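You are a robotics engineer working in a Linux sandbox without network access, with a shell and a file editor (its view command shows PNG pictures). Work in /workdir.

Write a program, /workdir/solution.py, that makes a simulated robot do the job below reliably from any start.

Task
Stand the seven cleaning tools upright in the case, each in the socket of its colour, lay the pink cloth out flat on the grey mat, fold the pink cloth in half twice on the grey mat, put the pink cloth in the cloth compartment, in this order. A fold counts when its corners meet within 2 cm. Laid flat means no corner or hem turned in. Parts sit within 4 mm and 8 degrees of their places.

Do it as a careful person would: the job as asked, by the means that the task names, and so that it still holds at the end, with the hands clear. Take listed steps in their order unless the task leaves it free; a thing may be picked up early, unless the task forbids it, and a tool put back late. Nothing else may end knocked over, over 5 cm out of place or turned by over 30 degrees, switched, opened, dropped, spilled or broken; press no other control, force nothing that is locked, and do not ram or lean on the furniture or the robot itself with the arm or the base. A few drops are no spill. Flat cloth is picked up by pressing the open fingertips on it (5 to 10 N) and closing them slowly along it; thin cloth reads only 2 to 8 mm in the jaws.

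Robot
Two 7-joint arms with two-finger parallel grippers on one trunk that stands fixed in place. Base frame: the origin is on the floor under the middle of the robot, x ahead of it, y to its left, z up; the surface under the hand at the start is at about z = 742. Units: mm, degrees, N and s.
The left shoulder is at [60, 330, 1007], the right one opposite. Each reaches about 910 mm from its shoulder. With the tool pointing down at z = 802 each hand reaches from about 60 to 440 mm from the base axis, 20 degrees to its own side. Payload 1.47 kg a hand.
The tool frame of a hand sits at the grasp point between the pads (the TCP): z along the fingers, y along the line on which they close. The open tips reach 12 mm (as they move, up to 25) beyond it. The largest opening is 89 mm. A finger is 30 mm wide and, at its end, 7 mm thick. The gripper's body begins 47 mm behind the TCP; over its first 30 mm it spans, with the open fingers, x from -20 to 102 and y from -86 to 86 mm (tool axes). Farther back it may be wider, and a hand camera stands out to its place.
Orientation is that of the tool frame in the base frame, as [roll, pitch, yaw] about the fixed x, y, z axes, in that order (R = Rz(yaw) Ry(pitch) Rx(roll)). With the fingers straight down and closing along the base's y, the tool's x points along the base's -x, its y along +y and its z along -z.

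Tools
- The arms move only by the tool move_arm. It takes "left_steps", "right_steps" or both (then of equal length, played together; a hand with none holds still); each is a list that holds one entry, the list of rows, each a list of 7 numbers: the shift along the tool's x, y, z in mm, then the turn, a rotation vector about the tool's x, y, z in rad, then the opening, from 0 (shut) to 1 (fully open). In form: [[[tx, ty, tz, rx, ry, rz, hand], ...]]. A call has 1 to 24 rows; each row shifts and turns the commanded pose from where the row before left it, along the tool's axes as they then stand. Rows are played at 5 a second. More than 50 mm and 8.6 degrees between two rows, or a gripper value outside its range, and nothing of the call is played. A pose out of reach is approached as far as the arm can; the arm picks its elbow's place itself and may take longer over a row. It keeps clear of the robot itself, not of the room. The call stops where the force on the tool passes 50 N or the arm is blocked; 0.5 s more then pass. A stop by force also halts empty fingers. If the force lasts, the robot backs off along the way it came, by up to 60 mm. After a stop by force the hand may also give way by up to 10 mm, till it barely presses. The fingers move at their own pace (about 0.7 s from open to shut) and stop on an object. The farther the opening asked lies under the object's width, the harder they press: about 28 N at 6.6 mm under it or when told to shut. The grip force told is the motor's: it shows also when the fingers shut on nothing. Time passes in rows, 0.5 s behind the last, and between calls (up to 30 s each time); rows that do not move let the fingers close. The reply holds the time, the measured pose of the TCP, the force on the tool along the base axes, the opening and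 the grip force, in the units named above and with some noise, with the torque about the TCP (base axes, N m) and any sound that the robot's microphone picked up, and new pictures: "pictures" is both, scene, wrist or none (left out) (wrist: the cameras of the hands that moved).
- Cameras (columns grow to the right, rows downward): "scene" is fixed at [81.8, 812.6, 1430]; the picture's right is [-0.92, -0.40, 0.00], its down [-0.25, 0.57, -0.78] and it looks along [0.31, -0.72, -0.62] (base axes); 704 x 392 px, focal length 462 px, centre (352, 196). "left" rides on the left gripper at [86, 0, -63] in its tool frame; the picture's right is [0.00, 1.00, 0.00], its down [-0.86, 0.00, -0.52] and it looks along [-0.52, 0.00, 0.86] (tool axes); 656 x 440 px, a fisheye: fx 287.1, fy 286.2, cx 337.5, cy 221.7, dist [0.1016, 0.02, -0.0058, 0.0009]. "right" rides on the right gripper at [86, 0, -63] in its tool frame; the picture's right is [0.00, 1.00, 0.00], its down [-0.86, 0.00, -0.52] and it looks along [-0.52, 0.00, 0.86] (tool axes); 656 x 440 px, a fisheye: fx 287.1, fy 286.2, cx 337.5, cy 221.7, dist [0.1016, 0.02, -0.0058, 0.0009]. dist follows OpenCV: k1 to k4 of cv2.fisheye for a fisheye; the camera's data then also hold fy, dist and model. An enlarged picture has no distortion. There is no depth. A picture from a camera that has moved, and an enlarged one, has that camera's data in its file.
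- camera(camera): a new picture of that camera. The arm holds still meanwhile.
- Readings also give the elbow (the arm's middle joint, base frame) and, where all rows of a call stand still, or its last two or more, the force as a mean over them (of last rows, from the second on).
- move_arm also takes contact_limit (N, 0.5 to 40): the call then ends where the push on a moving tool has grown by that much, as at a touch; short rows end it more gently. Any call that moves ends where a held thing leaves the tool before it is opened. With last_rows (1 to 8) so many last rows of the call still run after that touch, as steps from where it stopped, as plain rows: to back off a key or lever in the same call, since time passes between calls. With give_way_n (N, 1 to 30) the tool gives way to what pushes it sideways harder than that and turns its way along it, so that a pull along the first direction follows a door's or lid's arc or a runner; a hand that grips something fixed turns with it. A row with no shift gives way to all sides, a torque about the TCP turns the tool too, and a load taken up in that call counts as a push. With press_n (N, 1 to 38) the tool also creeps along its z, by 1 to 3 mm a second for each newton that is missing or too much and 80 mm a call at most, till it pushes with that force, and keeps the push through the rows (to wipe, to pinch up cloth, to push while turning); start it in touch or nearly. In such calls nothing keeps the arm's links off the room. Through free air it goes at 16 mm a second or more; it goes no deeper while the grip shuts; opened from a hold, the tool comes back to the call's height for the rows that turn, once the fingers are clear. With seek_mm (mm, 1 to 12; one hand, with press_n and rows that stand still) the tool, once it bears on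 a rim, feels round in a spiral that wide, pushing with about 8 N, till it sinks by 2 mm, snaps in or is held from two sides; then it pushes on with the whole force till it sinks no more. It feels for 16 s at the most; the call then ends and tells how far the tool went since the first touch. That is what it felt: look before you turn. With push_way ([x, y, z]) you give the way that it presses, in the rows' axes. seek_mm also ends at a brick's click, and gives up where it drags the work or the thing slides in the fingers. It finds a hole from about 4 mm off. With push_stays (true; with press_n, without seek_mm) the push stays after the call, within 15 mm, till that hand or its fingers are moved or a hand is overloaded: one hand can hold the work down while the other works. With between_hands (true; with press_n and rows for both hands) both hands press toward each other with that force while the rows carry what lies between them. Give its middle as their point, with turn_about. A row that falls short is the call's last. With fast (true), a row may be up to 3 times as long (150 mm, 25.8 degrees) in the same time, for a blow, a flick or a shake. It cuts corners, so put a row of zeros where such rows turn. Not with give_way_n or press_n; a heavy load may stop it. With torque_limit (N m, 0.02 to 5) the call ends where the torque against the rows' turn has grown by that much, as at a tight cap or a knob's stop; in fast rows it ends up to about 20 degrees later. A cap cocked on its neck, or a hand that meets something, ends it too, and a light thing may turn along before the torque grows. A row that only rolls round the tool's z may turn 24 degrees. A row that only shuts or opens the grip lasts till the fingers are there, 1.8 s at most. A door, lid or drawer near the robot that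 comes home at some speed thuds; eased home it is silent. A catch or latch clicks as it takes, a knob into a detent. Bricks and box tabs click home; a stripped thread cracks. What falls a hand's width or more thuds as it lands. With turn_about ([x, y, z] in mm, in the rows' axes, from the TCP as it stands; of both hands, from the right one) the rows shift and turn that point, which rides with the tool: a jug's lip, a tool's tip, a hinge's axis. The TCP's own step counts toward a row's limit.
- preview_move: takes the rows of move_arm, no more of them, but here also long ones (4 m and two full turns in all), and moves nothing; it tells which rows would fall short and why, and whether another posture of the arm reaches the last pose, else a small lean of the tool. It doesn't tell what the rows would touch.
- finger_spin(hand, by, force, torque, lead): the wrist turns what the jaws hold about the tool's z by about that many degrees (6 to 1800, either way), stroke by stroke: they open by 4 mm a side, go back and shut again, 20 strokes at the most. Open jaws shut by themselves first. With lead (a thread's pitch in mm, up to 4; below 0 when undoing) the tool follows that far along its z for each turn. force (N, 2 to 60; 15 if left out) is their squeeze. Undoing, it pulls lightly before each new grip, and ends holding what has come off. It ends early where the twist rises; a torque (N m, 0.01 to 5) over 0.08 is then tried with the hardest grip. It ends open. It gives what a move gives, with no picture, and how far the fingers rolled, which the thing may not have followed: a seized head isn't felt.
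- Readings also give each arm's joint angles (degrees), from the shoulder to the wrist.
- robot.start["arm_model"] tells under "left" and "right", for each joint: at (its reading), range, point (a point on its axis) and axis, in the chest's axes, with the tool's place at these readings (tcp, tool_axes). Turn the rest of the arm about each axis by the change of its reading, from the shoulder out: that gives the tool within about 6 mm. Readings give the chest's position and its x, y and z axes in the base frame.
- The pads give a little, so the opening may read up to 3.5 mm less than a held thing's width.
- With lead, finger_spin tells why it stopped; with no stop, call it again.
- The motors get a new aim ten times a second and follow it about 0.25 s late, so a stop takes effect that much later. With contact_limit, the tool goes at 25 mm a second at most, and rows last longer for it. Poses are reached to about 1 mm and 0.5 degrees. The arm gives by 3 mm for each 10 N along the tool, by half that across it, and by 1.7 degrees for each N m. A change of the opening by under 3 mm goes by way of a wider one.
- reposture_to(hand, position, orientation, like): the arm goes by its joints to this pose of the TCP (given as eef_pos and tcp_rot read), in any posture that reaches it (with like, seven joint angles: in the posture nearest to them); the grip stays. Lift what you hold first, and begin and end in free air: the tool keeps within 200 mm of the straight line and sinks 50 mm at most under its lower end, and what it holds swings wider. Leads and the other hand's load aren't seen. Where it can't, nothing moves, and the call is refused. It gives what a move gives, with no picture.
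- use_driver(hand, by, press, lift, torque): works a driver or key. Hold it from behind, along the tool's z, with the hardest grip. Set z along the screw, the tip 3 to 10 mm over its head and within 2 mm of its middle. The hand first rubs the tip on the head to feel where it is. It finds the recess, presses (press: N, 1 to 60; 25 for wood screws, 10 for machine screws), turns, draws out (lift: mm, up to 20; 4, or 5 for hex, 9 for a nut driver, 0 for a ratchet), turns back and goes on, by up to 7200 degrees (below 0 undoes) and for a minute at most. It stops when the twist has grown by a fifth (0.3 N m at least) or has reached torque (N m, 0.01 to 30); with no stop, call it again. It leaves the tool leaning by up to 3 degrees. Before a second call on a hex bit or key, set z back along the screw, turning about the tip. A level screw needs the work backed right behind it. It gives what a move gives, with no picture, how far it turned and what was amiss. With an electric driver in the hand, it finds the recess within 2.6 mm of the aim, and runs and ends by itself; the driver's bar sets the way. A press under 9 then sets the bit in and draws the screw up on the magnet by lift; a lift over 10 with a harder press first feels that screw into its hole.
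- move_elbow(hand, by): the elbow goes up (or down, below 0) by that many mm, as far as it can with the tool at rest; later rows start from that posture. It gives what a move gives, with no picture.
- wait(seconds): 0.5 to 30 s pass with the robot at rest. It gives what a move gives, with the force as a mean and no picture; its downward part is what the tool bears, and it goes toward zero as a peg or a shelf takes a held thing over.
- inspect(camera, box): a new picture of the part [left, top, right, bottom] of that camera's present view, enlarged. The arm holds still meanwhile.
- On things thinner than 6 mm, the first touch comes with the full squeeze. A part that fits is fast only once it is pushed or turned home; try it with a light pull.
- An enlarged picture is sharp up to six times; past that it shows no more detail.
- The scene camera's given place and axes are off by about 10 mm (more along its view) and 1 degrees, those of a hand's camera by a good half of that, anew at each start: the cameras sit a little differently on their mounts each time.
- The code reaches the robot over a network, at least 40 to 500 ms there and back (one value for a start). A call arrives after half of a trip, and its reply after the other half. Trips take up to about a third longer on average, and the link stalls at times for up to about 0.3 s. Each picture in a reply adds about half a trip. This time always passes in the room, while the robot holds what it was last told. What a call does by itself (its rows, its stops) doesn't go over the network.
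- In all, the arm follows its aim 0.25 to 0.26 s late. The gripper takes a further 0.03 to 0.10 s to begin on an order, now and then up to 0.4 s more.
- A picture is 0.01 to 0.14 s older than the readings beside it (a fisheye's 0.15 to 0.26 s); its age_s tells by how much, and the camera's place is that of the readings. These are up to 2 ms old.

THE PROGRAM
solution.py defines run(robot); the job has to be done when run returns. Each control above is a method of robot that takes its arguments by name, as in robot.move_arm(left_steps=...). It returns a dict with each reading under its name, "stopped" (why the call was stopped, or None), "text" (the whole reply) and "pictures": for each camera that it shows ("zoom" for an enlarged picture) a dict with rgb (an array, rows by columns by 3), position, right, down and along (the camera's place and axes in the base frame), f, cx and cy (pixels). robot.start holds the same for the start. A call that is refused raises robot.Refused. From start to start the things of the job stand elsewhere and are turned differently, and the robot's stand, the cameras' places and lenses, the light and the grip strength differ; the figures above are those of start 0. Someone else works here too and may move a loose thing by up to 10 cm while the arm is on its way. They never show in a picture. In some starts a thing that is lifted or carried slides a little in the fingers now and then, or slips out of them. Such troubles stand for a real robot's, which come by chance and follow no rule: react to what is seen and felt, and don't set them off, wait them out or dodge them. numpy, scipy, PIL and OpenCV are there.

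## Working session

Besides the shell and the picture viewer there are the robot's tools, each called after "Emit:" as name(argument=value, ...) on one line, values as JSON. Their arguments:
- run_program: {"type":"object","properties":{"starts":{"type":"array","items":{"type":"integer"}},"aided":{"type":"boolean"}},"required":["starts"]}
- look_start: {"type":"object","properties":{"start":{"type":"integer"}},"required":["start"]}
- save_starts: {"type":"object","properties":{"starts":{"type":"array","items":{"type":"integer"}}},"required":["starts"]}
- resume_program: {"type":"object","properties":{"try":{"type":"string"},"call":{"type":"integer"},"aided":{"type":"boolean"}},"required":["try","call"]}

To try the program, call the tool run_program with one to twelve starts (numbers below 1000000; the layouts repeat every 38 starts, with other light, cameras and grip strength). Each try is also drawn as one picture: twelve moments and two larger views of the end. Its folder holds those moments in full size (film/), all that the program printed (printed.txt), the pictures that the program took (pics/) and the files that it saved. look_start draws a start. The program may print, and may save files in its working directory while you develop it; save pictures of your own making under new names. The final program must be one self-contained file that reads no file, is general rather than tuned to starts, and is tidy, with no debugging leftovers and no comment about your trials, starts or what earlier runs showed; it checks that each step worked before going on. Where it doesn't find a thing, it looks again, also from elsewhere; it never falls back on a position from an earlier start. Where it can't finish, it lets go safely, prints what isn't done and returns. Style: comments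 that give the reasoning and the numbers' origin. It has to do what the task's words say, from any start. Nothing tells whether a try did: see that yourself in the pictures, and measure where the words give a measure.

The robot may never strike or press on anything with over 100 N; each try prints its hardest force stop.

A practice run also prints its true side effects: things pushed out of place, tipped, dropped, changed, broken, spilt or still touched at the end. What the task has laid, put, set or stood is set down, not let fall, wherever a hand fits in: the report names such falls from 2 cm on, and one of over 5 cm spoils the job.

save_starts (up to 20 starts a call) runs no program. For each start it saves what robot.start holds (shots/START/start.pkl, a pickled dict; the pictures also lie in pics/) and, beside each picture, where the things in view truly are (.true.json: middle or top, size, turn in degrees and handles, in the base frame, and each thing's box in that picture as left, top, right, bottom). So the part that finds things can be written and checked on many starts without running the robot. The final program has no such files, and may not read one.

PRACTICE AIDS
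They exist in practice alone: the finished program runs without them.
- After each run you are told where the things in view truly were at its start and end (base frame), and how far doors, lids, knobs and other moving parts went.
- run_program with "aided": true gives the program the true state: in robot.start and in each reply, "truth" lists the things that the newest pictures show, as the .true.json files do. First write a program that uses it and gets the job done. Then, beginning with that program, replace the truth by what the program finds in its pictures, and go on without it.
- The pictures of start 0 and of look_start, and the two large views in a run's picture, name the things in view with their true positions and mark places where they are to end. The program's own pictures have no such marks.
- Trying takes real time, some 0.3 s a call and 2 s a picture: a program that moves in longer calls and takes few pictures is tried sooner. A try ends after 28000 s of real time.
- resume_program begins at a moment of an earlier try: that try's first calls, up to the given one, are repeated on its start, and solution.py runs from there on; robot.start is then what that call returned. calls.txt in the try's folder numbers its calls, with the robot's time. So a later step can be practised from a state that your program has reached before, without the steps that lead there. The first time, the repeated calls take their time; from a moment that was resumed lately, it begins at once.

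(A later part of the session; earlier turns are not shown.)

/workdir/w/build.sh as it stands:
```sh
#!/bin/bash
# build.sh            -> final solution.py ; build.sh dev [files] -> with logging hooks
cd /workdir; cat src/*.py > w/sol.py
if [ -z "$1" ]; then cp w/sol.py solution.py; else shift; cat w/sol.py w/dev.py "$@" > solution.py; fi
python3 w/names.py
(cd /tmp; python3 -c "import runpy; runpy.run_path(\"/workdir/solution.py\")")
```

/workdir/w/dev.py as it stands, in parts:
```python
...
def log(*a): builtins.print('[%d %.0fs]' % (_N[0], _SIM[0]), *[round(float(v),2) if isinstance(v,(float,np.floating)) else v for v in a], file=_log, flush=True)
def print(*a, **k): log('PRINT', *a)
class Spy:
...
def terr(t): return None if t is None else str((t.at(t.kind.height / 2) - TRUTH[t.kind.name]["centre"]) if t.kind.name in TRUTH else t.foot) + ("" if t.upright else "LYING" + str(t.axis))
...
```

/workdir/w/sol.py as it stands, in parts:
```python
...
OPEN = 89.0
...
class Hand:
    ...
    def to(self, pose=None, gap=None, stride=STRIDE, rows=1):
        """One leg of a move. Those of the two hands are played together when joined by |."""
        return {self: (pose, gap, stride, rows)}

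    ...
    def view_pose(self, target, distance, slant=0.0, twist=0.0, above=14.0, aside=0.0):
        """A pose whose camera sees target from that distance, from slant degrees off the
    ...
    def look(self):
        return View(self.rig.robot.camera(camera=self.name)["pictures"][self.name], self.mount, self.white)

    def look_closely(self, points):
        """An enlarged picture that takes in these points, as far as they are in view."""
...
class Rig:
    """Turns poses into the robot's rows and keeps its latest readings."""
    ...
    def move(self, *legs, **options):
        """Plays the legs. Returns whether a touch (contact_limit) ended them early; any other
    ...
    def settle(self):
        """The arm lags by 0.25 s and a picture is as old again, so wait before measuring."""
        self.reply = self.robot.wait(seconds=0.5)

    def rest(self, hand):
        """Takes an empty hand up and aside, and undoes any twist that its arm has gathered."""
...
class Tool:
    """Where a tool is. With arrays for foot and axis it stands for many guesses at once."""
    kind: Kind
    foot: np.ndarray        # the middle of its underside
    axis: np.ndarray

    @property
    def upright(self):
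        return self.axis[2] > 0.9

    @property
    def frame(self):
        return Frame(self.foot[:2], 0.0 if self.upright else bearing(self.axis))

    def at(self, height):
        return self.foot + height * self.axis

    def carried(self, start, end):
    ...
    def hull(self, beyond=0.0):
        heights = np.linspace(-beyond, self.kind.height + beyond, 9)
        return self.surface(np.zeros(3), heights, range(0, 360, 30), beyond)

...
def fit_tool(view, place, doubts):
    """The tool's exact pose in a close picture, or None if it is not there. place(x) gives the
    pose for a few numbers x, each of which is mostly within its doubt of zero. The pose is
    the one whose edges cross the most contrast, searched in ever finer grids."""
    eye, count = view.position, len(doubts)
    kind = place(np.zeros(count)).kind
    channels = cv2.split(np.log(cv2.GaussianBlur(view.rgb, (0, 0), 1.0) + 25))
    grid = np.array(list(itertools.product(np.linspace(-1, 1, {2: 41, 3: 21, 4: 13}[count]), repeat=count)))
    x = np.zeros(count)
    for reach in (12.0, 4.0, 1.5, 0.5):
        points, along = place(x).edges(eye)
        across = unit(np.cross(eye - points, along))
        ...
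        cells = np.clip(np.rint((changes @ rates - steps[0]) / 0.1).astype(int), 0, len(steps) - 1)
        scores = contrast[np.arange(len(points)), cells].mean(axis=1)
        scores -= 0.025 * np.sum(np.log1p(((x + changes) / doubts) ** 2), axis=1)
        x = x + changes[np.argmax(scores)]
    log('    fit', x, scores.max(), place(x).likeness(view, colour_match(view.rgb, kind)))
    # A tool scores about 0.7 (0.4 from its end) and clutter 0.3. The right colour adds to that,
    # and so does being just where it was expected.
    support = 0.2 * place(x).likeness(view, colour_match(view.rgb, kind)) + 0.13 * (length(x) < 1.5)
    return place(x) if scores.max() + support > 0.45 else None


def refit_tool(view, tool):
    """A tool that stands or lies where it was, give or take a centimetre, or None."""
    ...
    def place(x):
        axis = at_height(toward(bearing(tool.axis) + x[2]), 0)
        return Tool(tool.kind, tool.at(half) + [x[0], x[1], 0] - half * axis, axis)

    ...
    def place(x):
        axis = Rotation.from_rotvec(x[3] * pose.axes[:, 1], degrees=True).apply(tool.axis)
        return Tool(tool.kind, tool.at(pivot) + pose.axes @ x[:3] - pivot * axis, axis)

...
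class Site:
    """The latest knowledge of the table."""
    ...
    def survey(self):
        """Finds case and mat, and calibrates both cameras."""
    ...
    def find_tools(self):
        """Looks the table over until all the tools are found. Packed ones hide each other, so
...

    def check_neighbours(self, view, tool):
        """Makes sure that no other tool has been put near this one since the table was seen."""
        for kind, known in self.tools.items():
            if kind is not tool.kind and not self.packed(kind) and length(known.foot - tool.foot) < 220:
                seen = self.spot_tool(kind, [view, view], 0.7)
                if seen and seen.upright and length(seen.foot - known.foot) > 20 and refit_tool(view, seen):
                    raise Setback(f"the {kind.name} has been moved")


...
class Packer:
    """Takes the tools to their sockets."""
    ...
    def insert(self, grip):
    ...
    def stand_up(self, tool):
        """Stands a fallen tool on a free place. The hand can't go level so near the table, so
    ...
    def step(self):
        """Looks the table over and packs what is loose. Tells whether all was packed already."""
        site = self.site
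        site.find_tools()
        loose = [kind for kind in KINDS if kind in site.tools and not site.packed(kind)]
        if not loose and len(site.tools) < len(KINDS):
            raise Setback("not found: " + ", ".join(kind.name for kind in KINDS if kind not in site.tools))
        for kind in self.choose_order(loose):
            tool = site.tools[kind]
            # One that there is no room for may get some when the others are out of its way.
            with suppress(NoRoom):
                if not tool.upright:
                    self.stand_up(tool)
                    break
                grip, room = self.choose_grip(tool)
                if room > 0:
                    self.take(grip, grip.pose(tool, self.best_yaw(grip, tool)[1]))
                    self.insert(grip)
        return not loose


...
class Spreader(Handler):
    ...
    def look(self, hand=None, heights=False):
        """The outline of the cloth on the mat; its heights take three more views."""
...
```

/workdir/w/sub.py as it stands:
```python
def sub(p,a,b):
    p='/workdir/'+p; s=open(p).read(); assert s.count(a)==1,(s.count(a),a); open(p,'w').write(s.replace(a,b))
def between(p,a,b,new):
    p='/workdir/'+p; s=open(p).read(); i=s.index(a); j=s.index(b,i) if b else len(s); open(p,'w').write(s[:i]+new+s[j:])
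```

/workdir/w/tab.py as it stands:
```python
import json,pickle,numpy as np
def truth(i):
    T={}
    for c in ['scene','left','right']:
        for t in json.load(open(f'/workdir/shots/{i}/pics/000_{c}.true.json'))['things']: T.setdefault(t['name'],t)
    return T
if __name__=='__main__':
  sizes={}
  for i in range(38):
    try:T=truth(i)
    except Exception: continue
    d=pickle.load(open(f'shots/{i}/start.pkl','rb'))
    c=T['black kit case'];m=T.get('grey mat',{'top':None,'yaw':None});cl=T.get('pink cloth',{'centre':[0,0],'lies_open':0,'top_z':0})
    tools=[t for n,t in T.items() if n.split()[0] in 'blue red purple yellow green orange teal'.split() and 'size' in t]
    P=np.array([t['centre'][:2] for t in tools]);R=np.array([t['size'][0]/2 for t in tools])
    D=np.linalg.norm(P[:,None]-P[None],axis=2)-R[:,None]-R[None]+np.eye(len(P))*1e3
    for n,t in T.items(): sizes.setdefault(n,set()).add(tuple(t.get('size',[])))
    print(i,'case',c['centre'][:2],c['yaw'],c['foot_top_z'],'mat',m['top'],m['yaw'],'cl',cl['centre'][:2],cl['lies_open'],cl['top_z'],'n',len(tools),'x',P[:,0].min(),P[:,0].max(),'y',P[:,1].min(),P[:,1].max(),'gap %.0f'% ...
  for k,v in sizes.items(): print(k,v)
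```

View /workdir/w/a.png

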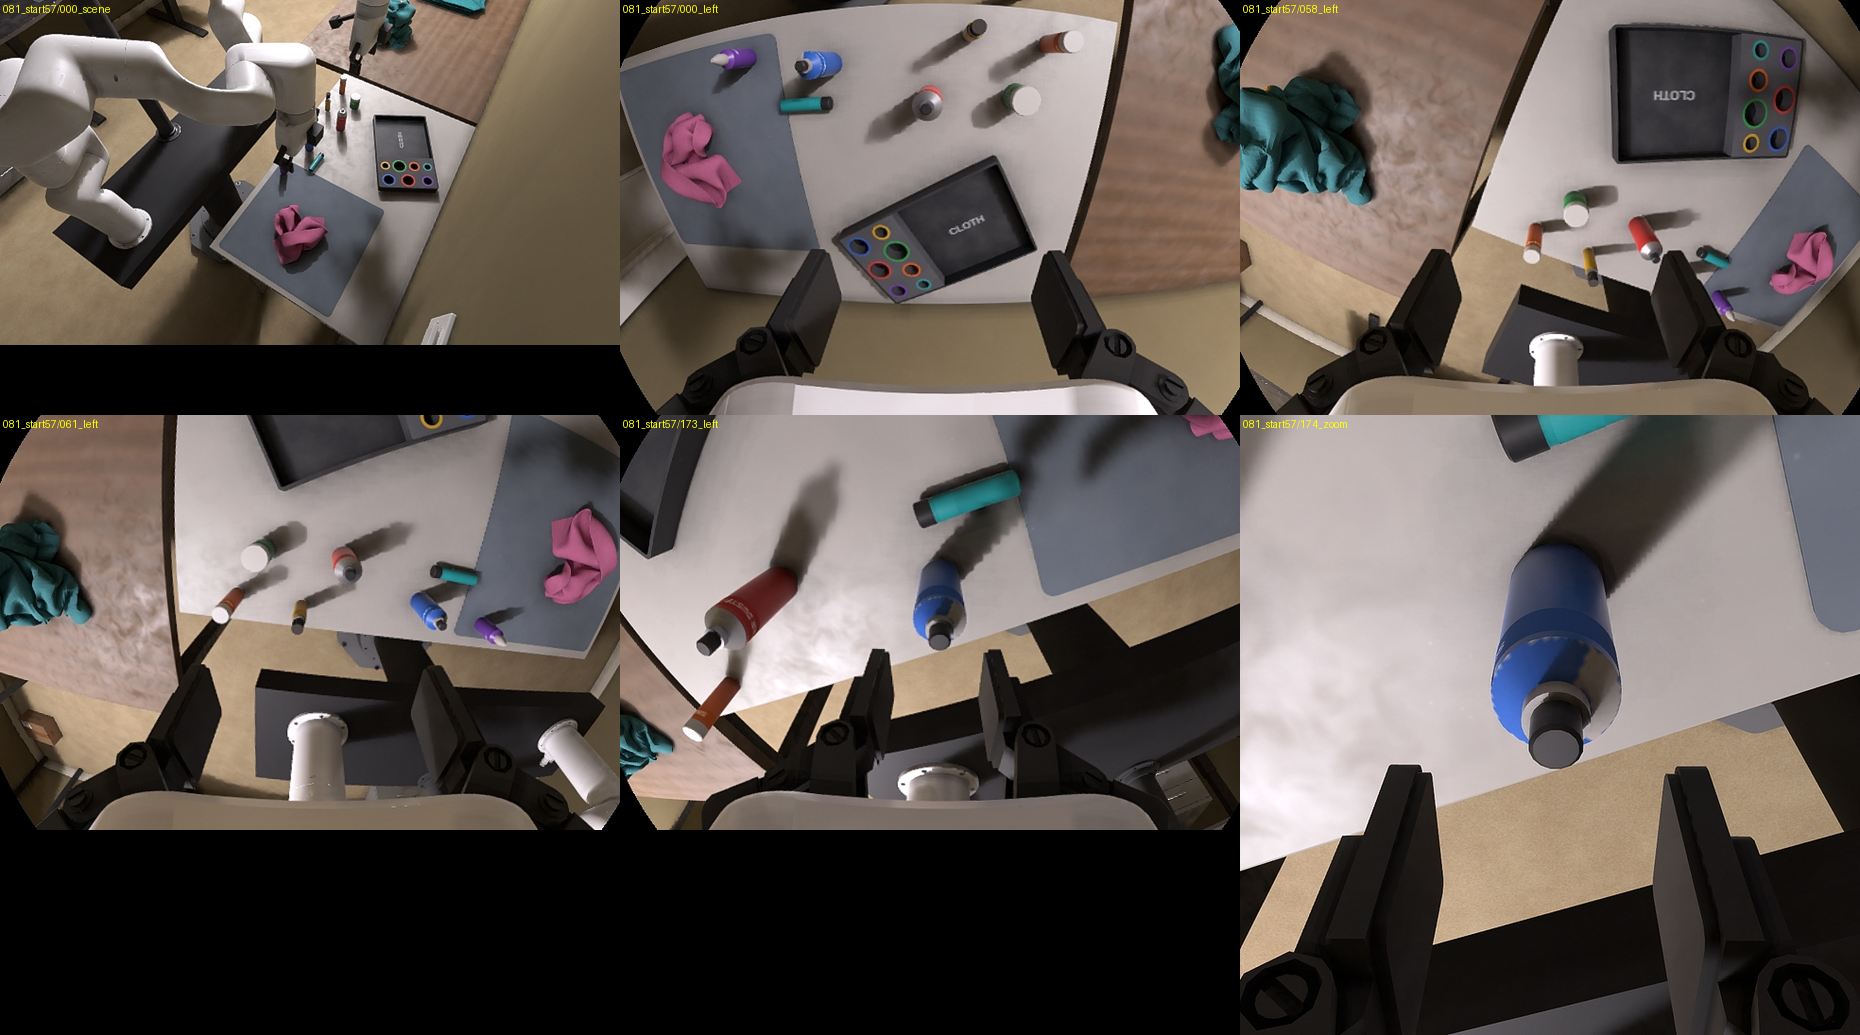

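```bash
cd /workdir; python3 - <<'E'
import sys; sys.path.insert(0,'/workdir/w')
from tab import truth
for i in range(38):
    for n,t in truth(i).items():
        if t.get('tilt',0)>2: print(i,n,t['centre'],t['tilt'],t['yaw'])
E
cat w/pic.py w/sol.py; grep -h "refit.*LYING" runs/*/log.txt | cut -c1-150; grep -H "LYING" runs/077_start{58,74}/log.txt | cut -c1-150; cat runs/081_start57/calls.txt | sed -n '190,200p' | cut -c1-100
```

```text
19 teal lens pen [425.0, 163.0, 750.0] 90 179.0
32 orange swab tube [491.0, 167.0, 752.0] 90 -178.0
36 purple dropper bottle [456.0, -54.0, 755.0] 90 121.0
import json,numpy as np,glob
from PIL import Image
def load(f):
    d=json.load(open(f[:-4]+'.json')); d={k:(np.array(v) if isinstance(v,list) else v) for k,v in d.items()}; d['rgb']=np.array(Image.open(f).convert('RGB')); return d
def pics(run,kind=''): return sorted(f for f in glob.glob(f'/workdir/runs/{run}/pics/*{kind}.png') if '/000_' not in f)
def proj(c,X):
    d=(np.atleast_2d(X)-np.array(c['position']))@np.array([c['right'],c['down'],c['along']]).T
    if c.get('model')=='fisheye':
        r=np.hypot(d[:,0],d[:,1])+1e-9; th=np.arctan2(r,d[:,2]); k=c['dist']; m=th*(1+k[0]*th**2+k[1]*th**4+k[2]*th**6+k[3]*th**8)/r
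    else: m=1/d[:,2]
    return np.c_[c['cx']+c['f']*m*d[:,0],c['cy']+c.get('fy',c['f'])*m*d[:,1]]
"""Packs the cleaning kit: seven tools into their sockets, then the cloth, spread and folded.

Everything is found with the two hand cameras, which are first calibrated on the case's
coloured rings. Every step is a loop of look, act, look again, so a thing that was moved or
that slipped is simply found anew. Lengths are in mm and angles in degrees, in the base frame.
"""
import itertools
from contextlib import suppress
from dataclasses import dataclass, replace
from functools import cached_property, lru_cache

import cv2
import numpy as np
from scipy.ndimage import gaussian_filter1d, map_coordinates, maximum_filter1d
from scipy.optimize import least_squares
from scipy.spatial import cKDTree
from scipy.spatial.transform import Rotation

# ------------------------------------------------------------------------------------------
# The workplace and the things (sizes as measured; their places are always looked for)
# ------------------------------------------------------------------------------------------
TABLE_Z = 740.0
MAT_Z = 742.0
MAT_SIZE = np.array([380.0, 360.0])
TABLE_FROM_MAT = np.array([[-210.0, -192.0], [320.0, 650.0]])     # its corners; a wall is behind
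CASE_SIZE = np.array([298.0, 188.0])
CASE_TOP = 770.0
CASE_FLOOR = 746.0
COMPARTMENT_AT = np.array([55.0, 0.0])     # in the case's axes, x along its length
COMPARTMENT_SIZE = 180.0
RING_WIDTH = 4.0
SOCKET_PLAY = 1.0                   # a socket's radius exceeds its tool's by this much
CLOTH_SIZE = 275.0                  # as it lies; it stretches to 280
HALF = CLOTH_SIZE / 2
CLOTH_HUE = 335.0
UP = np.array([0.0, 0.0, 1.0])


@dataclass(frozen=True)
class Kind:
    """A cleaning tool: a coloured cylinder with a neutral top, and the socket it belongs in."""
    name: str
    hue: float          # of body and ring, in white light
    socket: tuple       # in the case's axes
    radius: float
    rims: tuple         # (radius, height) of each edge round it, from the top of the body up

    @property
    def body(self):
        return self.rims[0][1]

    @property
    def height(self):
        return self.rims[-1][1]

    @property
    def shoulder(self):
        """The height up to which it has its full width."""
        return max(height for radius, height in self.rims if radius >= self.radius)


KINDS = (       # in packing order: those held lowest go first, while there is most room
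    Kind("green gel pot", 129, (-69, 23), 18, ((18.3, 44), (18.3, 54.5), (16.8, 56))),
    Kind("purple dropper bottle", 268, (-122, -62), 13, ((13, 52), (7, 58.5), (7, 68), (2.5, 79))),
    Kind("yellow keyboard brush", 42, (-69, 69), 10, ((10, 58), (8.2, 66), (8, 86))),
    Kind("blue screen spray", 222, (-122, 62), 16, ((16, 74), (8, 82), (6, 86), (6, 96), (5, 97))),
    Kind("teal lens pen", 181, (-69, -69), 9.5, ((9.8, 64), (9.8, 74.5), (8.3, 76))),
    Kind("orange swab tube", 19, (-69, -26), 12, ((12.3, 72), (12.3, 82.5), (10.8, 84))),
    Kind("red air duster", 2, (-122, 0), 17, ((17, 82), (8, 90), (6, 94), (6, 104), (5, 105))),
)


class Setback(Exception):
    """A step did not go as planned; its caller makes things safe, looks and tries again."""


class FellShort(Setback):
    """An arm could not get to its pose, or was held off by the other one."""


class NoRoom(Setback):
    """No way to do a step has both room and reach; nothing has moved yet."""


class Astray(Setback):
    """The cloth has to be brought back to the middle of the mat."""


class Slipped(Setback):
    """What a hand held has left it."""


# ------------------------------------------------------------------------------------------
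# Geometry
# ------------------------------------------------------------------------------------------
def toward(angle):
    """The level unit vector (or vectors) with that bearing."""
    angle = np.radians(angle)
    return np.stack([np.cos(angle), np.sin(angle)], axis=-1)


def bearing(vector):
    return float(np.degrees(np.arctan2(vector[1], vector[0])))


def wrap(angle, middle=0.0, period=360.0):
    """The equivalent angle nearest to middle."""
    return (angle - middle + period / 2) % period - period / 2 + middle


def length(vectors):
    return np.linalg.norm(vectors, axis=-1)


def unit(vectors):
    return vectors / np.maximum(np.linalg.norm(vectors, axis=-1, keepdims=True), 1e-9)


def at_height(points, z):
    points = np.asarray(points, float)[..., :2]
    return np.concatenate([points, np.full(points.shape[:-1] + (1,), float(z))], axis=-1)


def swing(lean):
    """The rotation that swings what hangs down out along a level vector, by its length in degrees."""
    return Rotation.from_rotvec([lean[1], -lean[0], 0], degrees=True)


def outside(*excess):
    """The distance from a box or cylinder, given by how much a point exceeds each extent."""
    excess = np.array(excess)
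    return np.linalg.norm(np.maximum(excess, 0), axis=0) + np.minimum(excess.max(axis=0), 0)


@dataclass(frozen=True)
class Frame:
    """Where something lies on the table and how it is turned."""
    middle: np.ndarray
    turn: float

    def to_base(self, local):
        return self.middle + np.asarray(local) @ toward([self.turn, self.turn + 90])

    def to_local(self, points):
        return (np.asarray(points)[..., :2] - self.middle) @ toward([self.turn, self.turn + 90]).T

    def corners(self, size):
        return self.to_base(np.array([[-1, -1], [1, -1], [1, 1], [-1, 1]]) * size / 2)


@dataclass(frozen=True)
class Pose:
    """A hand's pose. From straight down, with its camera on the side that yaw points to, the
    fingers swing out by lean. Unlike roll, pitch and yaw these numbers blend smoothly, and yaw
    tells which way the wrist turns."""
    tcp: np.ndarray
    yaw: float
    lean: np.ndarray = (0.0, 0.0)

    @cached_property
    def axes(self):
        return (swing(self.lean) * Rotation.from_euler("xz", [180, self.yaw], degrees=True)).as_matrix()

    @classmethod
    def with_axes(cls, tcp, axes, rough_yaw):
        lean = np.degrees(np.arccos(np.clip(-axes[2, 2], -1, 1))) * toward(bearing(axes[:, 2]))
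        return cls(tcp, wrap(bearing(swing(-lean).apply(axes[:, 0])), rough_yaw), lean)

    @classmethod
    def putting(cls, local, point, yaw, lean=(0.0, 0.0)):
        """The pose that puts a point given in the tool's axes on a point in the room."""
        return cls(point - cls(point, yaw, lean).axes @ local, yaw, lean)

    def __add__(self, shift):
        return Pose(self.tcp + shift, self.yaw, self.lean)

    def moved_with(self, start, end):
        """The same pose on a thing that has moved from one frame on the table to another."""
        turn = Frame(np.zeros(2), end.turn - start.turn)
        return Pose(at_height(end.to_base(start.to_local(self.tcp)), self.tcp[2]),
                    self.yaw + turn.turn, turn.to_base(self.lean))

    def to_base(self, local):
        return self.tcp + np.asarray(local) @ self.axes.T

    def to_local(self, points):
        return (points - self.tcp) @ self.axes


# ------------------------------------------------------------------------------------------
# Pictures
# ------------------------------------------------------------------------------------------
class View:
    """A picture with its camera, corrected by mount (a shift and a turn in the camera's axes)
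    and by white (the colour in which it shows a neutral surface)."""

    def __init__(self, picture, mount, white=1.0):
        self.picture, self.white = picture, white
        given = np.array([picture["right"], picture["down"], picture["along"]])
        self.position = picture["position"] + mount[:3] @ given
        self.axes = Rotation.from_rotvec(mount[3:] @ given, degrees=True).apply(given)
        self.focal = np.array([picture["f"], picture.get("fy", picture["f"])])
        self.centre = np.array([picture["cx"], picture["cy"]]) - 0.75       # as array indices
        self.size = np.array(picture["rgb"].shape[1::-1])

    @cached_property
    def rgb(self):
        return (np.asarray(self.picture["rgb"]) / self.white).astype(np.float32)

    def _image_radius(self, angle):
        if self.picture.get("model") != "fisheye":
            return np.tan(np.minimum(angle, 1.5))
        return angle * np.polyval([*self.picture["dist"][::-1], 1.0], angle ** 2)

    def project(self, points):
        seen = (np.asarray(points) - self.position) @ self.axes.T
        angle = np.arctan2(length(seen[..., :2]), seen[..., 2])
        return self.centre + self.focal * unit(seen[..., :2]) * self._image_radius(angle)[..., None]

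    def on_level(self, pixels, z):
        """Where the rays of these pixels meet the level z."""
        offset = (pixels - self.centre) / self.focal
        angles = np.linspace(0, 1.5, 1500)
        angle = np.interp(length(offset), self._image_radius(angles), angles)[..., None]
        rays = np.concatenate([unit(offset) * np.sin(angle), np.cos(angle)], axis=-1) @ self.axes
        return self.position + rays * (z - self.position[2]) / rays[..., 2:]

    def shows(self, points):
        pixels = self.project(points)
        return np.all((pixels >= 0) & (pixels <= self.size - 1), axis=-1)

    def sample(self, image, points):
        """A one-channel image's values where these points appear (0 outside the picture)."""
        pixels = self.project(points)
        return map_coordinates(image, [pixels[..., 1], pixels[..., 0]], order=1)

    def resample(self, image, grid):
        """The image as it falls on a grid of points, such as that of level_grid."""
        pixels = self.project(grid).astype(np.float32)
        return cv2.remap(image, pixels[..., 0], pixels[..., 1], cv2.INTER_LINEAR)


def level_grid(middle, half, z, pitch):
    """A square of points round middle; x grows with the column and y with the row."""
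    steps = np.arange(-half, half + pitch / 2, pitch)
    return at_height(np.stack(np.meshgrid(steps, steps), axis=-1) + middle[:2], z)


def peak(image):
    return np.unravel_index(np.argmax(image), image.shape)


# ------------------------------------------------------------------------------------------
# The robot
# ------------------------------------------------------------------------------------------
OPEN = 89.0
STRIDE = 48.0       # mm and degrees per row, just under the limits of move_arm
SWING = 8.3
ROWS_PER_CALL = 24
TIP = np.array([0.0, 0.0, 25.0])    # between the fingertips of a hand opened by up to 40 mm
# From the arm model: the last bend lies 247 mm behind the TCP and 76 mm off the tool's axis,
# and gets at most 649 mm from the shoulder. Near that end the arm is slow, so less is used.
WRIST_BACK, WRIST_ASIDE, ARM_LENGTH = 247.0, 76.0, 636.0
UPPER_ARM, FOREARM, ARM_FOLDED = 297.0, 352.0, 200.0
NEAREST = 250.0         # the hand meets its own arm when it comes much nearer to the shoulder
WRIST_TURN = 160.0      # the last joint turns 175 degrees either way; the elbow's swing uses some
EASY_POSTURE = [-20, -27, 0, 130, 0, 75, 0]     # elbow up, wrist mid-range


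class Hand:
    """One arm with its gripper and camera."""

    def __init__(self, rig, name, side):
        self.rig, self.name, self.side = rig, name, side
        self.shoulder = np.array([60.0, 330.0 * side, 1007.0])
        self.asked_gap = OPEN
        self.mount, self.white = np.zeros(6), np.ones(3)
        view = View(rig.robot.start["pictures"][name], self.mount)
        self.camera_at = self.pose.to_local(view.position)
        self.camera_axes = view.axes @ self.pose.axes

    def reading(self, name):
        return self.rig.reply[f"{self.name}_{name}"]

    @property
    def gap(self):
        return self.reading("finger_gap")

    @property
    def pose(self):
        tcp = np.array(self.reading("eef_pos"), float)
        axes = Rotation.from_euler("xyz", self.reading("tcp_rot"), degrees=True).as_matrix()
        # The last joint tells how far the wrist is wound up from the arm's own direction.
        wound = self.heading(tcp) + self.side * self.reading("joint angles")[6]
        return Pose.with_axes(tcp, axes, wound)

    @property
    def tip(self):
        return self.pose.to_base(TIP)

    @property
    def rest_pose(self):
        """High, near and on its own side: out of the other hand's way and view."""
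        return Pose(np.array([360.0, 500.0 * self.side, 1030.0]), 25.0 * self.side)

    def heading(self, point):
        return bearing(point[:2] - self.shoulder[:2])

    def reaches(self, pose, spare=0.0):
        back = pose.to_local(self.shoulder) + WRIST_BACK * UP
        span = np.hypot(back[2], length(back[:2]) - WRIST_ASIDE)
        wound = abs(wrap(pose.yaw - self.heading(pose.tcp)))
        # With the hand in line with the forearm the wrist would have to flip, so keep it bent.
        # The raised elbow makes the forearm up to 62 degrees steeper than the arm as a whole.
        bend = (np.degrees(np.arctan2(length(back[:2]) - WRIST_ASIDE, -back[2]))
                - np.interp(span, [200, 400, 600, 650], [62, 55, 28, 10]))
        clear = length((pose.to_base(-120 * UP) - self.shoulder)[:2]) >= NEAREST
        return ARM_FOLDED <= span <= ARM_LENGTH - spare and wound <= WRIST_TURN and bend >= 12 and clear

    def to(self, pose=None, gap=None, stride=STRIDE, rows=1):
        """One leg of a move. Those of the two hands are played together when joined by |."""
        return {self: (pose, gap, stride, rows)}

    def tip_pose(self, point, yaw, lean=(0.0, 0.0)):
        """The fingertips at point, with a lean as near to this one as the arm allows."""
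        for extra in sorted(range(-45, 91, 3), key=abs):
            pose = Pose.putting(TIP, point, yaw, lean + extra * toward(self.heading(point)))
            if self.reaches(pose):
                return pose
        raise Setback(f"the {self.name} hand can't reach {np.round(point)}")

    def raised(self, pose, by):
        """That pose higher up, leaning out further if the arm needs it."""
        return self.tip_pose(pose.to_base(TIP) + by * UP, pose.yaw, pose.lean)

    def view_pose(self, target, distance, slant=0.0, twist=0.0, above=14.0, aside=0.0):
        """A pose whose camera sees target from that distance, from slant degrees off the
< truncated lines 352-2017 >
...etback("the cloth is out of reach")

    def let_go(self):
        """Lays what the hands hold on the mat and takes them clear. It is lowered on a slope,
        since it would coil up into a tight heap if it came straight down."""
        rig, mat = self.rig, self.site.mat
        hands = [hand for hand in rig.hands if self.holding(hand)]
        for hand in rig.hands:
            if hand not in hands:
                rig.move(hand.to(gap=max(hand.asked_gap, 20)))
                rig.rest(hand)
        if hands:
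            middle = np.mean([hand.tip for hand in hands], axis=0)
            way, height = (np.array([115, -115 * hands[0].side]), 360) if len(hands) == 1 else (np.array([100, 0]), 240)
            stations = at_height(middle, MAT_Z + height), at_height(mat.middle + way, MAT_Z + height), at_height(mat.middle - way, MAT_Z + 22)
            rig.move(*(together({hand: hand.tip_pose(hand.tip - middle + station, hand.pose.yaw) for hand in hands}, stride=20)
                       for station in stations))
            self.release(hands)
        for hand in hands:
            rig.rest(hand)


# ------------------------------------------------------------------------------------------
# Folding the cloth and putting it away
# ------------------------------------------------------------------------------------------
FOLD_PATH = ((205, 140, 0), (185, 112, 0), (130, 72, 15), (65, 38, 35), (0, 16, 50))
PACKET_PATH = ((152, 290, -45), (152, 180, -45), (136, 135, -40), (85, 75, -30), (28, 30, -15), (0, 12, -5))
# Turning one end over onto the other, as (share of the way, height, lean toward that other end).
FLIP_PATH = ((0, 0, 65), (0.07, 40, 35), (0.25, 70, 5), (0.5, 82, -20), (0.75, 70, -40), (0.93, 40, -55), (1, 18, -55))
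OVERHANG, BITE = 22.0, 19.0     # of the end beyond the table, and of the fingers on it
OFF_HEMS = 52.0
FOLDED_SIDES = {1: ((112, 250), (142, 290)), 2: ((112, 125), (144, 149))}
PACKET_GAP, PACKET_BITE = 66.0, 12.0


class Folder(Spreader):
    """Lifted at the middles of two opposite sides, the cloth hangs in two halves and is laid down
    folded once. Fingers that pinch from above take only the top layer, so for the second fold
    one end is laid over the table's edge, where a finger gets under both."""

    def __init__(self, site):
        super().__init__(site)
        self.trails = []        # for each fold made so far, the bearing from it to the free edges

    @property
    def brink(self):
        """The y of the table's right edge."""
        return self.site.mat.middle[1] + TABLE_FROM_MAT[0, 1]

    def is_folded(self, outline, times):
        """Corners that are 20 mm apart would make a side 10 mm longer or leave as much missing."""
        least, most = FOLDED_SIDES[times]
        if len(self.trails) == times: log('folded?', times, outline.sides, outline.missing)
        sides = np.sort(outline.sides).reshape(2, 2).T
        return len(self.trails) >= times and np.all((least < sides) & (sides < most)) and outline.missing.max() < 14

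    def flip_poses(self, start, end):
        """The right hand's ideal poses for turning the cloth over, with its tips going from start to end."""
        turn = bearing(end - start)
        return [{self.rig.right: Pose.putting(TIP, at_height(start + share * (end - start), MAT_Z + height), turn - 90, lean * toward(turn))}
                for share, height, lean in FLIP_PATH]

    def fold_once(self, outline):
        """It is laid down wholly on the mat, and then once more with its end over the brink."""
        mat, plans = self.site.mat, []
        k = outline.side_before(90)
        holds = list(self.pair_holds((outline.mid_side(k), outline.mid_side(k + 2)), ANY_TILT))
        for (cost, hold), x in itertools.product(sorted(holds, key=lambda option: option[0])[:6], mat.middle[0] + np.arange(-100, 101, 20)):
            turn = 180 * round(hold.frame.turn / 180)
            goal = Frame(np.array([x, self.brink - OVERHANG + HALF]) - 48 * toward(turn), turn)
            start = np.array([x, self.brink]) + (HALF / 2 - OFF_HEMS) * toward(turn)
            with suppress(Setback):
                ideals = hold.ideal(goal, *FOLD_PATH[-1]), *self.flip_poses(start, start + (0, CLOTH_SIZE - 2 * BITE))[::3]
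                plans.append((cost + sum(map(shortfall, ideals)) / 15 + abs(x - mat.middle[0]) / 200, hold, goal))
        try:
            hold, goal = self.choose(plans, FOLD_PATH, "fold the cloth")
        except NoRoom:      # there is more of it nearer to the robot and further from the case
            return self.pull(outline, 90 * np.argmax(mat.to_local(outline.middle)))
        log('fold', goal.middle - mat.middle, goal.turn, hold.leaning, [int(length(p.lean)) for p in hold.poses.values()], shortfall(hold.ideal(goal, *FOLD_PATH[-1])))
        self.pinch(self.hover(hold, outline, FOLD_GAP))
        for place, over in ((Frame(goal.middle + (0, OVERHANG + 28), goal.turn), 0), (goal, 80)):
            self.hoist(hold, place, *FOLD_PATH[0][:2], over=over)
            self.lay(hold, place, FOLD_PATH)
            self.rig.settle()
            hold = hold.moved(place)
        self.release(hold.poses)
        self.trails, self.known_corners = [goal.turn], goal.to_base([(HALF - 25, -HALF), (HALF - 25, HALF)])

    def scoop(self, pose):
        """Takes the lower finger down outside the overhanging end, in under it and up to this
        pose. Then the upper finger closes on it."""
        hand, inward = self.rig.right, at_height(unit(pose.lean), 0)

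        def station(back, height, gap):
            lower = np.array([0, -np.sign(pose.axes[2, 1]) * gap / 2, finger_reach(gap)])
            return Pose.putting(lower, pose.to_base(TIP) - back * inward + height * UP, pose.yaw, pose.lean)

        self.site.travel(hand, station(BITE + 15, 60, 62), 62)
        self.rig.move(*(hand.to(station(*place, 62), stride=12) for place in ((BITE + 15, -30), (0, -30), (0, 0))),
                      hand.to(station(0, 0, 0), 0, rows=6), hand.to(rows=2))
        self.check_hold([hand])

    def fold_again(self, outline):
        rig, k = self.rig, outline.side_before(90)
        ends = np.roll(outline.quad, -k, axis=0).reshape(2, 2, 2)
        corners = np.array([max(end, key=lambda point: point @ toward(self.trails[0])) for end in ends])
        end = corners[1] + OFF_HEMS * unit(ends[1].mean(axis=0) - corners[1])
        along = unit(ends[1].mean(axis=0) - ends[0].mean(axis=0))
        span = (end[1] - self.brink + OVERHANG - BITE) / along[1]
        log('flip', end, along, span)
        ideals = self.flip_poses(end - span * along, end - (CLOTH_SIZE + 6 - span) * along)
        self.scoop(ideals[0][rig.right])
        rig.move(*(together(within_reach(ideal), stride=12) for ideal in ideals[1:]))
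        self.check_hold([rig.right])
        self.release([rig.right])
        self.trails[1:], self.known_corners = [bearing(along)], corners[1:]

    def pat(self, hold, frame, ground=MAT_Z):
        """Where the cloth was held its upper layers stay arched, till they are pressed down."""
        poses = hold.at(frame, 20, ground - MAT_Z + 4)
        self.rig.move(together(poses, 50, gap=0, rows=4))
        self.press(poses, DRAW)
        self.rig.move(together(poses, 40, stride=10), together(poses, HOVER, gap=PACKET_GAP, rows=4))

    def stow(self, outline):
        """The fingers stand on the mat either side of the packet's loose corner, so they gather
        up all four layers just where these have to stay together. Hanging from there, it is laid
        down along a diagonal of the compartment."""
        hand = self.rig.left
        self.rig.rest(self.rig.right)
        self.site.check_case(hand)
        case = self.site.case
        corner = max(outline.quad, key=lambda point: point @ toward(self.trails).sum(axis=0))
        turn = bearing(outline.quad.mean(axis=0) - corner)
        frame = Frame(corner + PACKET_BITE * toward(turn), turn)
        options = [(abs(tilt) / 3, Pose.putting(finger_reach(PACKET_GAP) * UP, at_height(frame.middle, MAT_Z + corner_drop(tilt)),
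                                                yaw, tilt * toward(turn)))
                   for tilt in (0, -10, -20, 10) for yaw in (turn, turn + 180)]
        plans = []
        for (cost, poses), diagonal in itertools.product(self.pinches({hand: options}, PACKET_GAP), (45, -45, 135, -135)):
            hold, trail = Hold(frame, poses), case.turn + diagonal
            goal = Frame(case.to_base(COMPARTMENT_AT) - (96 - PACKET_BITE) * toward(trail), trail)
            with suppress(Setback):
                strain = sum(shortfall(hold.ideal(goal, *station)) for station in PACKET_PATH)
                plans.append((cost + abs(diagonal) / 180 + strain / 40, hold, goal))
        hold, goal = self.choose(plans, PACKET_PATH, "put the cloth away")
        log('stow', hold.frame.turn, goal.turn, goal.turn - case.turn, hold.leaning, [length(p.lean) for p in hold.poses.values()], [shortfall(hold.ideal(goal, *station)) for station in PACKET_PATH])
        self.hover(hold, outline, PACKET_GAP)
        self.pat(hold, frame)
        self.pinch(hold.poses)
        self.rig.move(*(together(hold.at(frame, 0.6 * back, *rest), stride=25) for back, *rest in PACKET_PATH[-3::-1]))
        self.lay(hold, goal, PACKET_PATH)
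        self.release([hand])
        self.pat(hold, goal, CASE_FLOOR)

    def tuck_in(self):
        """Tells whether the packet is in its compartment, after pushing in what rests on the wall."""
        rig, case, hand = self.rig, self.site.case, self.rig.left
        compartment = Frame(case.to_base(COMPARTMENT_AT), case.turn)
        for _ in range(4):
            rig.rest(rig.right)
            rig.move(hand.to(hand.view_pose(at_height(compartment.middle, CASE_FLOOR), 330, above=18), OPEN))
            rig.settle()
            outline = Outline.seen(hand.look_closely(level_grid(compartment.middle, 130, CASE_TOP, 130)), compartment.middle, 160, CASE_TOP)
            if outline is None:
                return False
            local = compartment.to_local(outline.points)
            index, axis = peak(np.abs(local))
            excess = abs(local[index, axis]) - COMPARTMENT_SIZE / 2
            log('stowed?', outline.sides, outline.missing, excess)
            if not 2 < excess < 40:
                break
            frame = Frame(outline.points[index], case.turn + 90 * axis + 180 * (local[index, axis] > 0))
            path = (-20, 40), (-20, 0), (excess + 12, 0)
            with suppress(NoRoom):
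                hold = self.fingertips(frame, CASE_TOP + 2.5, path)
                for pusher, pose in hold.at(frame, *path[0]).items():
                    rig.rest(rig.other(pusher))
                    self.site.travel(pusher, pose, 0)
                self.stroke(hold, path)
        return excess < 10

    def step(self):
        """Looks at the cloth and does what comes next. Tells whether the job was finished already.
        A fold that has come out badly is spread out again."""
        try:
            outline = self.look()
            if self.is_folded(outline, 2):
                self.stow(outline)
            elif self.is_folded(outline, 1):
                self.fold_again(outline)
            elif not self.is_flat(outline):
                self.trails = []
                self.spread(outline)
            elif not self.smooth_corners(outline):
                self.fold_once(outline)
        except Astray:
            if len(self.trails) == 2 and self.tuck_in():
                return True
            self.trails = []
            self.fetch()
        return False


# ------------------------------------------------------------------------------------------
# The job
# ------------------------------------------------------------------------------------------
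def run(robot):
    troubles = Setback, robot.Refused

    def make_safe(let_go):
        for _ in range(3):
            try:
                return let_go()
            except troubles as trouble:
                print(f"While letting go: {trouble}")

    def persist(step, let_go, tries):
        """Repeats a step, each time from a new look, till it tells that its work is done."""
        for _ in range(tries):
            try:
                if step():
                    return True
            except troubles as trouble:
                print(f"Setback: {trouble}")
                make_safe(let_go)
        return False

    site = Site(Rig(robot))
    packer, folder = Packer(site), Folder(site)
    packed = persist(site.survey, packer.let_go, 3) and persist(packer.step, packer.let_go, 14)
    stowed = packed and persist(folder.step, folder.let_go, 36)
    # The cloth has been carried past the tools, so they get a last look.
    packed = persist(packer.step, packer.let_go, 4) if stowed else packed
    make_safe(packer.let_go)

    undone = [f"stand the {kind.name} in its socket" for kind in KINDS if not (packed or site.packed(kind))]
    if not stowed:
        undone += ["lay the cloth out flat and fold it", "fold it a second time", "put it in its compartment"][len(folder.trails):]
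    print("Not done: " + "; ".join(undone) if undone else "The kit is packed.")
[143 256s]   refit purple dropper bottle [-3.3 -0.4  0. ] [24.3  3.8  0. ]LYING[1.  0.2 0. ]
[173 312s]   refit purple dropper bottle [-2.   2.1  0. ] [-24.8   9.6   0. ]LYING[-0.9  0.4  0. ]
[203 369s]   refit purple dropper bottle [ 0.5 -0.4  0. ] [-1.8 -0.1  0. ]LYING[-0.7 -0.7  0. ]
[232 421s]   refit purple dropper bottle [-1.5  0.7  0. ] [-0.8 -0.7  0. ]LYING[0.7 0.7 0. ]
[326 592s]   refit teal lens pen [-0.2  0.4  0. ] [-0.6  0.9 -0.5]LYING[ 0.6 -0.8  0. ]
[422 751s]   refit red air duster [-1.1  2.7  0. ] [-1.7 -0.4  0. ]LYING[ 0.1 -1.   0. ]
[203 294s]   refit red air duster [-3.9  1.1  0. ] [ 1.4 -0.7  0. ]LYING[0.6 0.8 0. ]
[77 113s]   refit purple dropper bottle [-4.3 -1.   0. ] [-0.8  0.5  0. ]LYING[0.9 0.5 0. ]
[105 156s]   refit purple dropper bottle [-1.2 -1.6  0. ] [0.1 0.3 0. ]LYING[0.7 0.7 0. ]
[165 248s]   refit teal lens pen [-0.7  0.4  0. ] [  1.9 -10.6  -0.5]LYING[-0. -1.  0.]
runs/077_start58/log.txt:[198 285s]   spot red air duster 4 [0.9 1.1 0. ]LYING[0.5 0.9 0. ]
runs/077_start58/log.txt:[203 294s]   refit red air duster [-3.9  1.1  0. ] [ 1.4 -0.7  0. ]LYING[0.6 0.8 0. ]
runs/077_start74/log.txt:[52 75s]   spot purple dropper bottle 4 [1.6 4.3 0. ]LYING[0.8 0.6 0. ]
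runs/077_start74/log.txt:[77 113s]   refit purple dropper bottle [-4.3 -1.   0. ] [-0.8  0.5  0. ]LYING[0.9 0.5 0. ]
runs/077_start74/log.txt:[100 146s]   spot purple dropper bottle 4 [-0.4  3.6  0. ]LYING[0.7 0.7 0. ]
runs/077_start74/log.txt:[105 156s]   refit purple dropper bottle [-1.2 -1.6  0. ] [0.1 0.3 0. ]LYING[0.7 0.7 0. ]
190 287.5 s wait
191 287.5 s camera
192 292.4 s move_arm
193 295.8 s move_arm
194 296.8 s wait
195 296.9 s camera
196 297.4 s inspect
197 298.5 s move_arm
198 299.3 s move_arm
199 301.7 s move_arm
200 303.5 s move_arm
```

```bash
cd /workdir; cp -r src old/src_0400
python3 - <<'E'
import sys; sys.path.insert(0,'/workdir/w')
from sub import sub
f='src/32_toolsee.py'
sub(f,'''    def at(self, height):
        return self.foot + height * self.axis
''','''    @property
    def reversed(self):
        """The other way round, with its coloured body in the same place."""
        return Tool(self.kind, self.at(self.kind.body), -self.axis)

    def at(self, height):
        return self.foot + height * self.axis
''')
sub(f,'''    """The tool's exact pose in a close picture, or None if it is not there. place(x) gives the
    pose for a few numbers x, each of which is mostly within its doubt of zero. The pose is
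    the one whose edges cross the most contrast, searched in ever finer grids."""''','''    """The tool's exact pose in a close picture, or None if it is not there. place(x) gives the
    pose for a few numbers x, each of which is mostly within its doubt of zero. The pose is
    the one whose edges cross the most contrast, searched in ever finer grids."""''')
sub(f,'''    return place(x) if scores.max() + support > 0.45 else None''','''    return replace(place(x), contrast=scores.max()) if scores.max() + support > 0.45 else None''')
sub(f,'''    axis: np.ndarray

    @property
    def upright''','''    axis: np.ndarray
    contrast: float = 0.0   # along its edges, if it was fitted to a close picture

    @property
    def upright''')
f='src/35_site.py'
sub(f,'''    def check_neighbours(''','''    def right_way_round(self, tool):
        """Only the edges of its neutral top tell which way a fallen tool points. A shadow or
        a highlight may blur them in one view, so three are taken."""
        hand, guesses, contrasts = self.rig.left, (tool, tool.reversed), np.zeros(2)
        self.rig.rest(self.rig.right)
        for slant, aside in ((25, 0), (0, 20), (0, -20)):
            self.rig.move(hand.to(hand.view_pose(tool.at(tool.kind.body / 2), 290, slant, aside=aside), OPEN))
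            self.rig.settle()
            view = hand.look_closely(tool.hull(45))
            contrasts += [(refit_tool(view, guess) or guess).contrast for guess in guesses]
            log('way', contrasts * 100, terr(tool))
        return guesses[np.argmax(contrasts)]

    def check_neighbours(''')
sub('src/40_tools.py','''                    self.stand_up(tool)''','''                    self.stand_up(site.right_way_round(tool))''')
E
cat > w/exp26.py <<'E'
def run(robot):
    try:
        site=Site(Rig(Spy(robot))); site.survey(); site.find_tools(); p=Packer(site)
        for t in list(site.tools.values()):
            if not t.upright:
                r=site.right_way_round(t); log('RESULT',terr(r))
    except Exception:
        log(traceback.format_exc())
E
w/build.sh dev w/exp26.py
```

```text
(no output)
```

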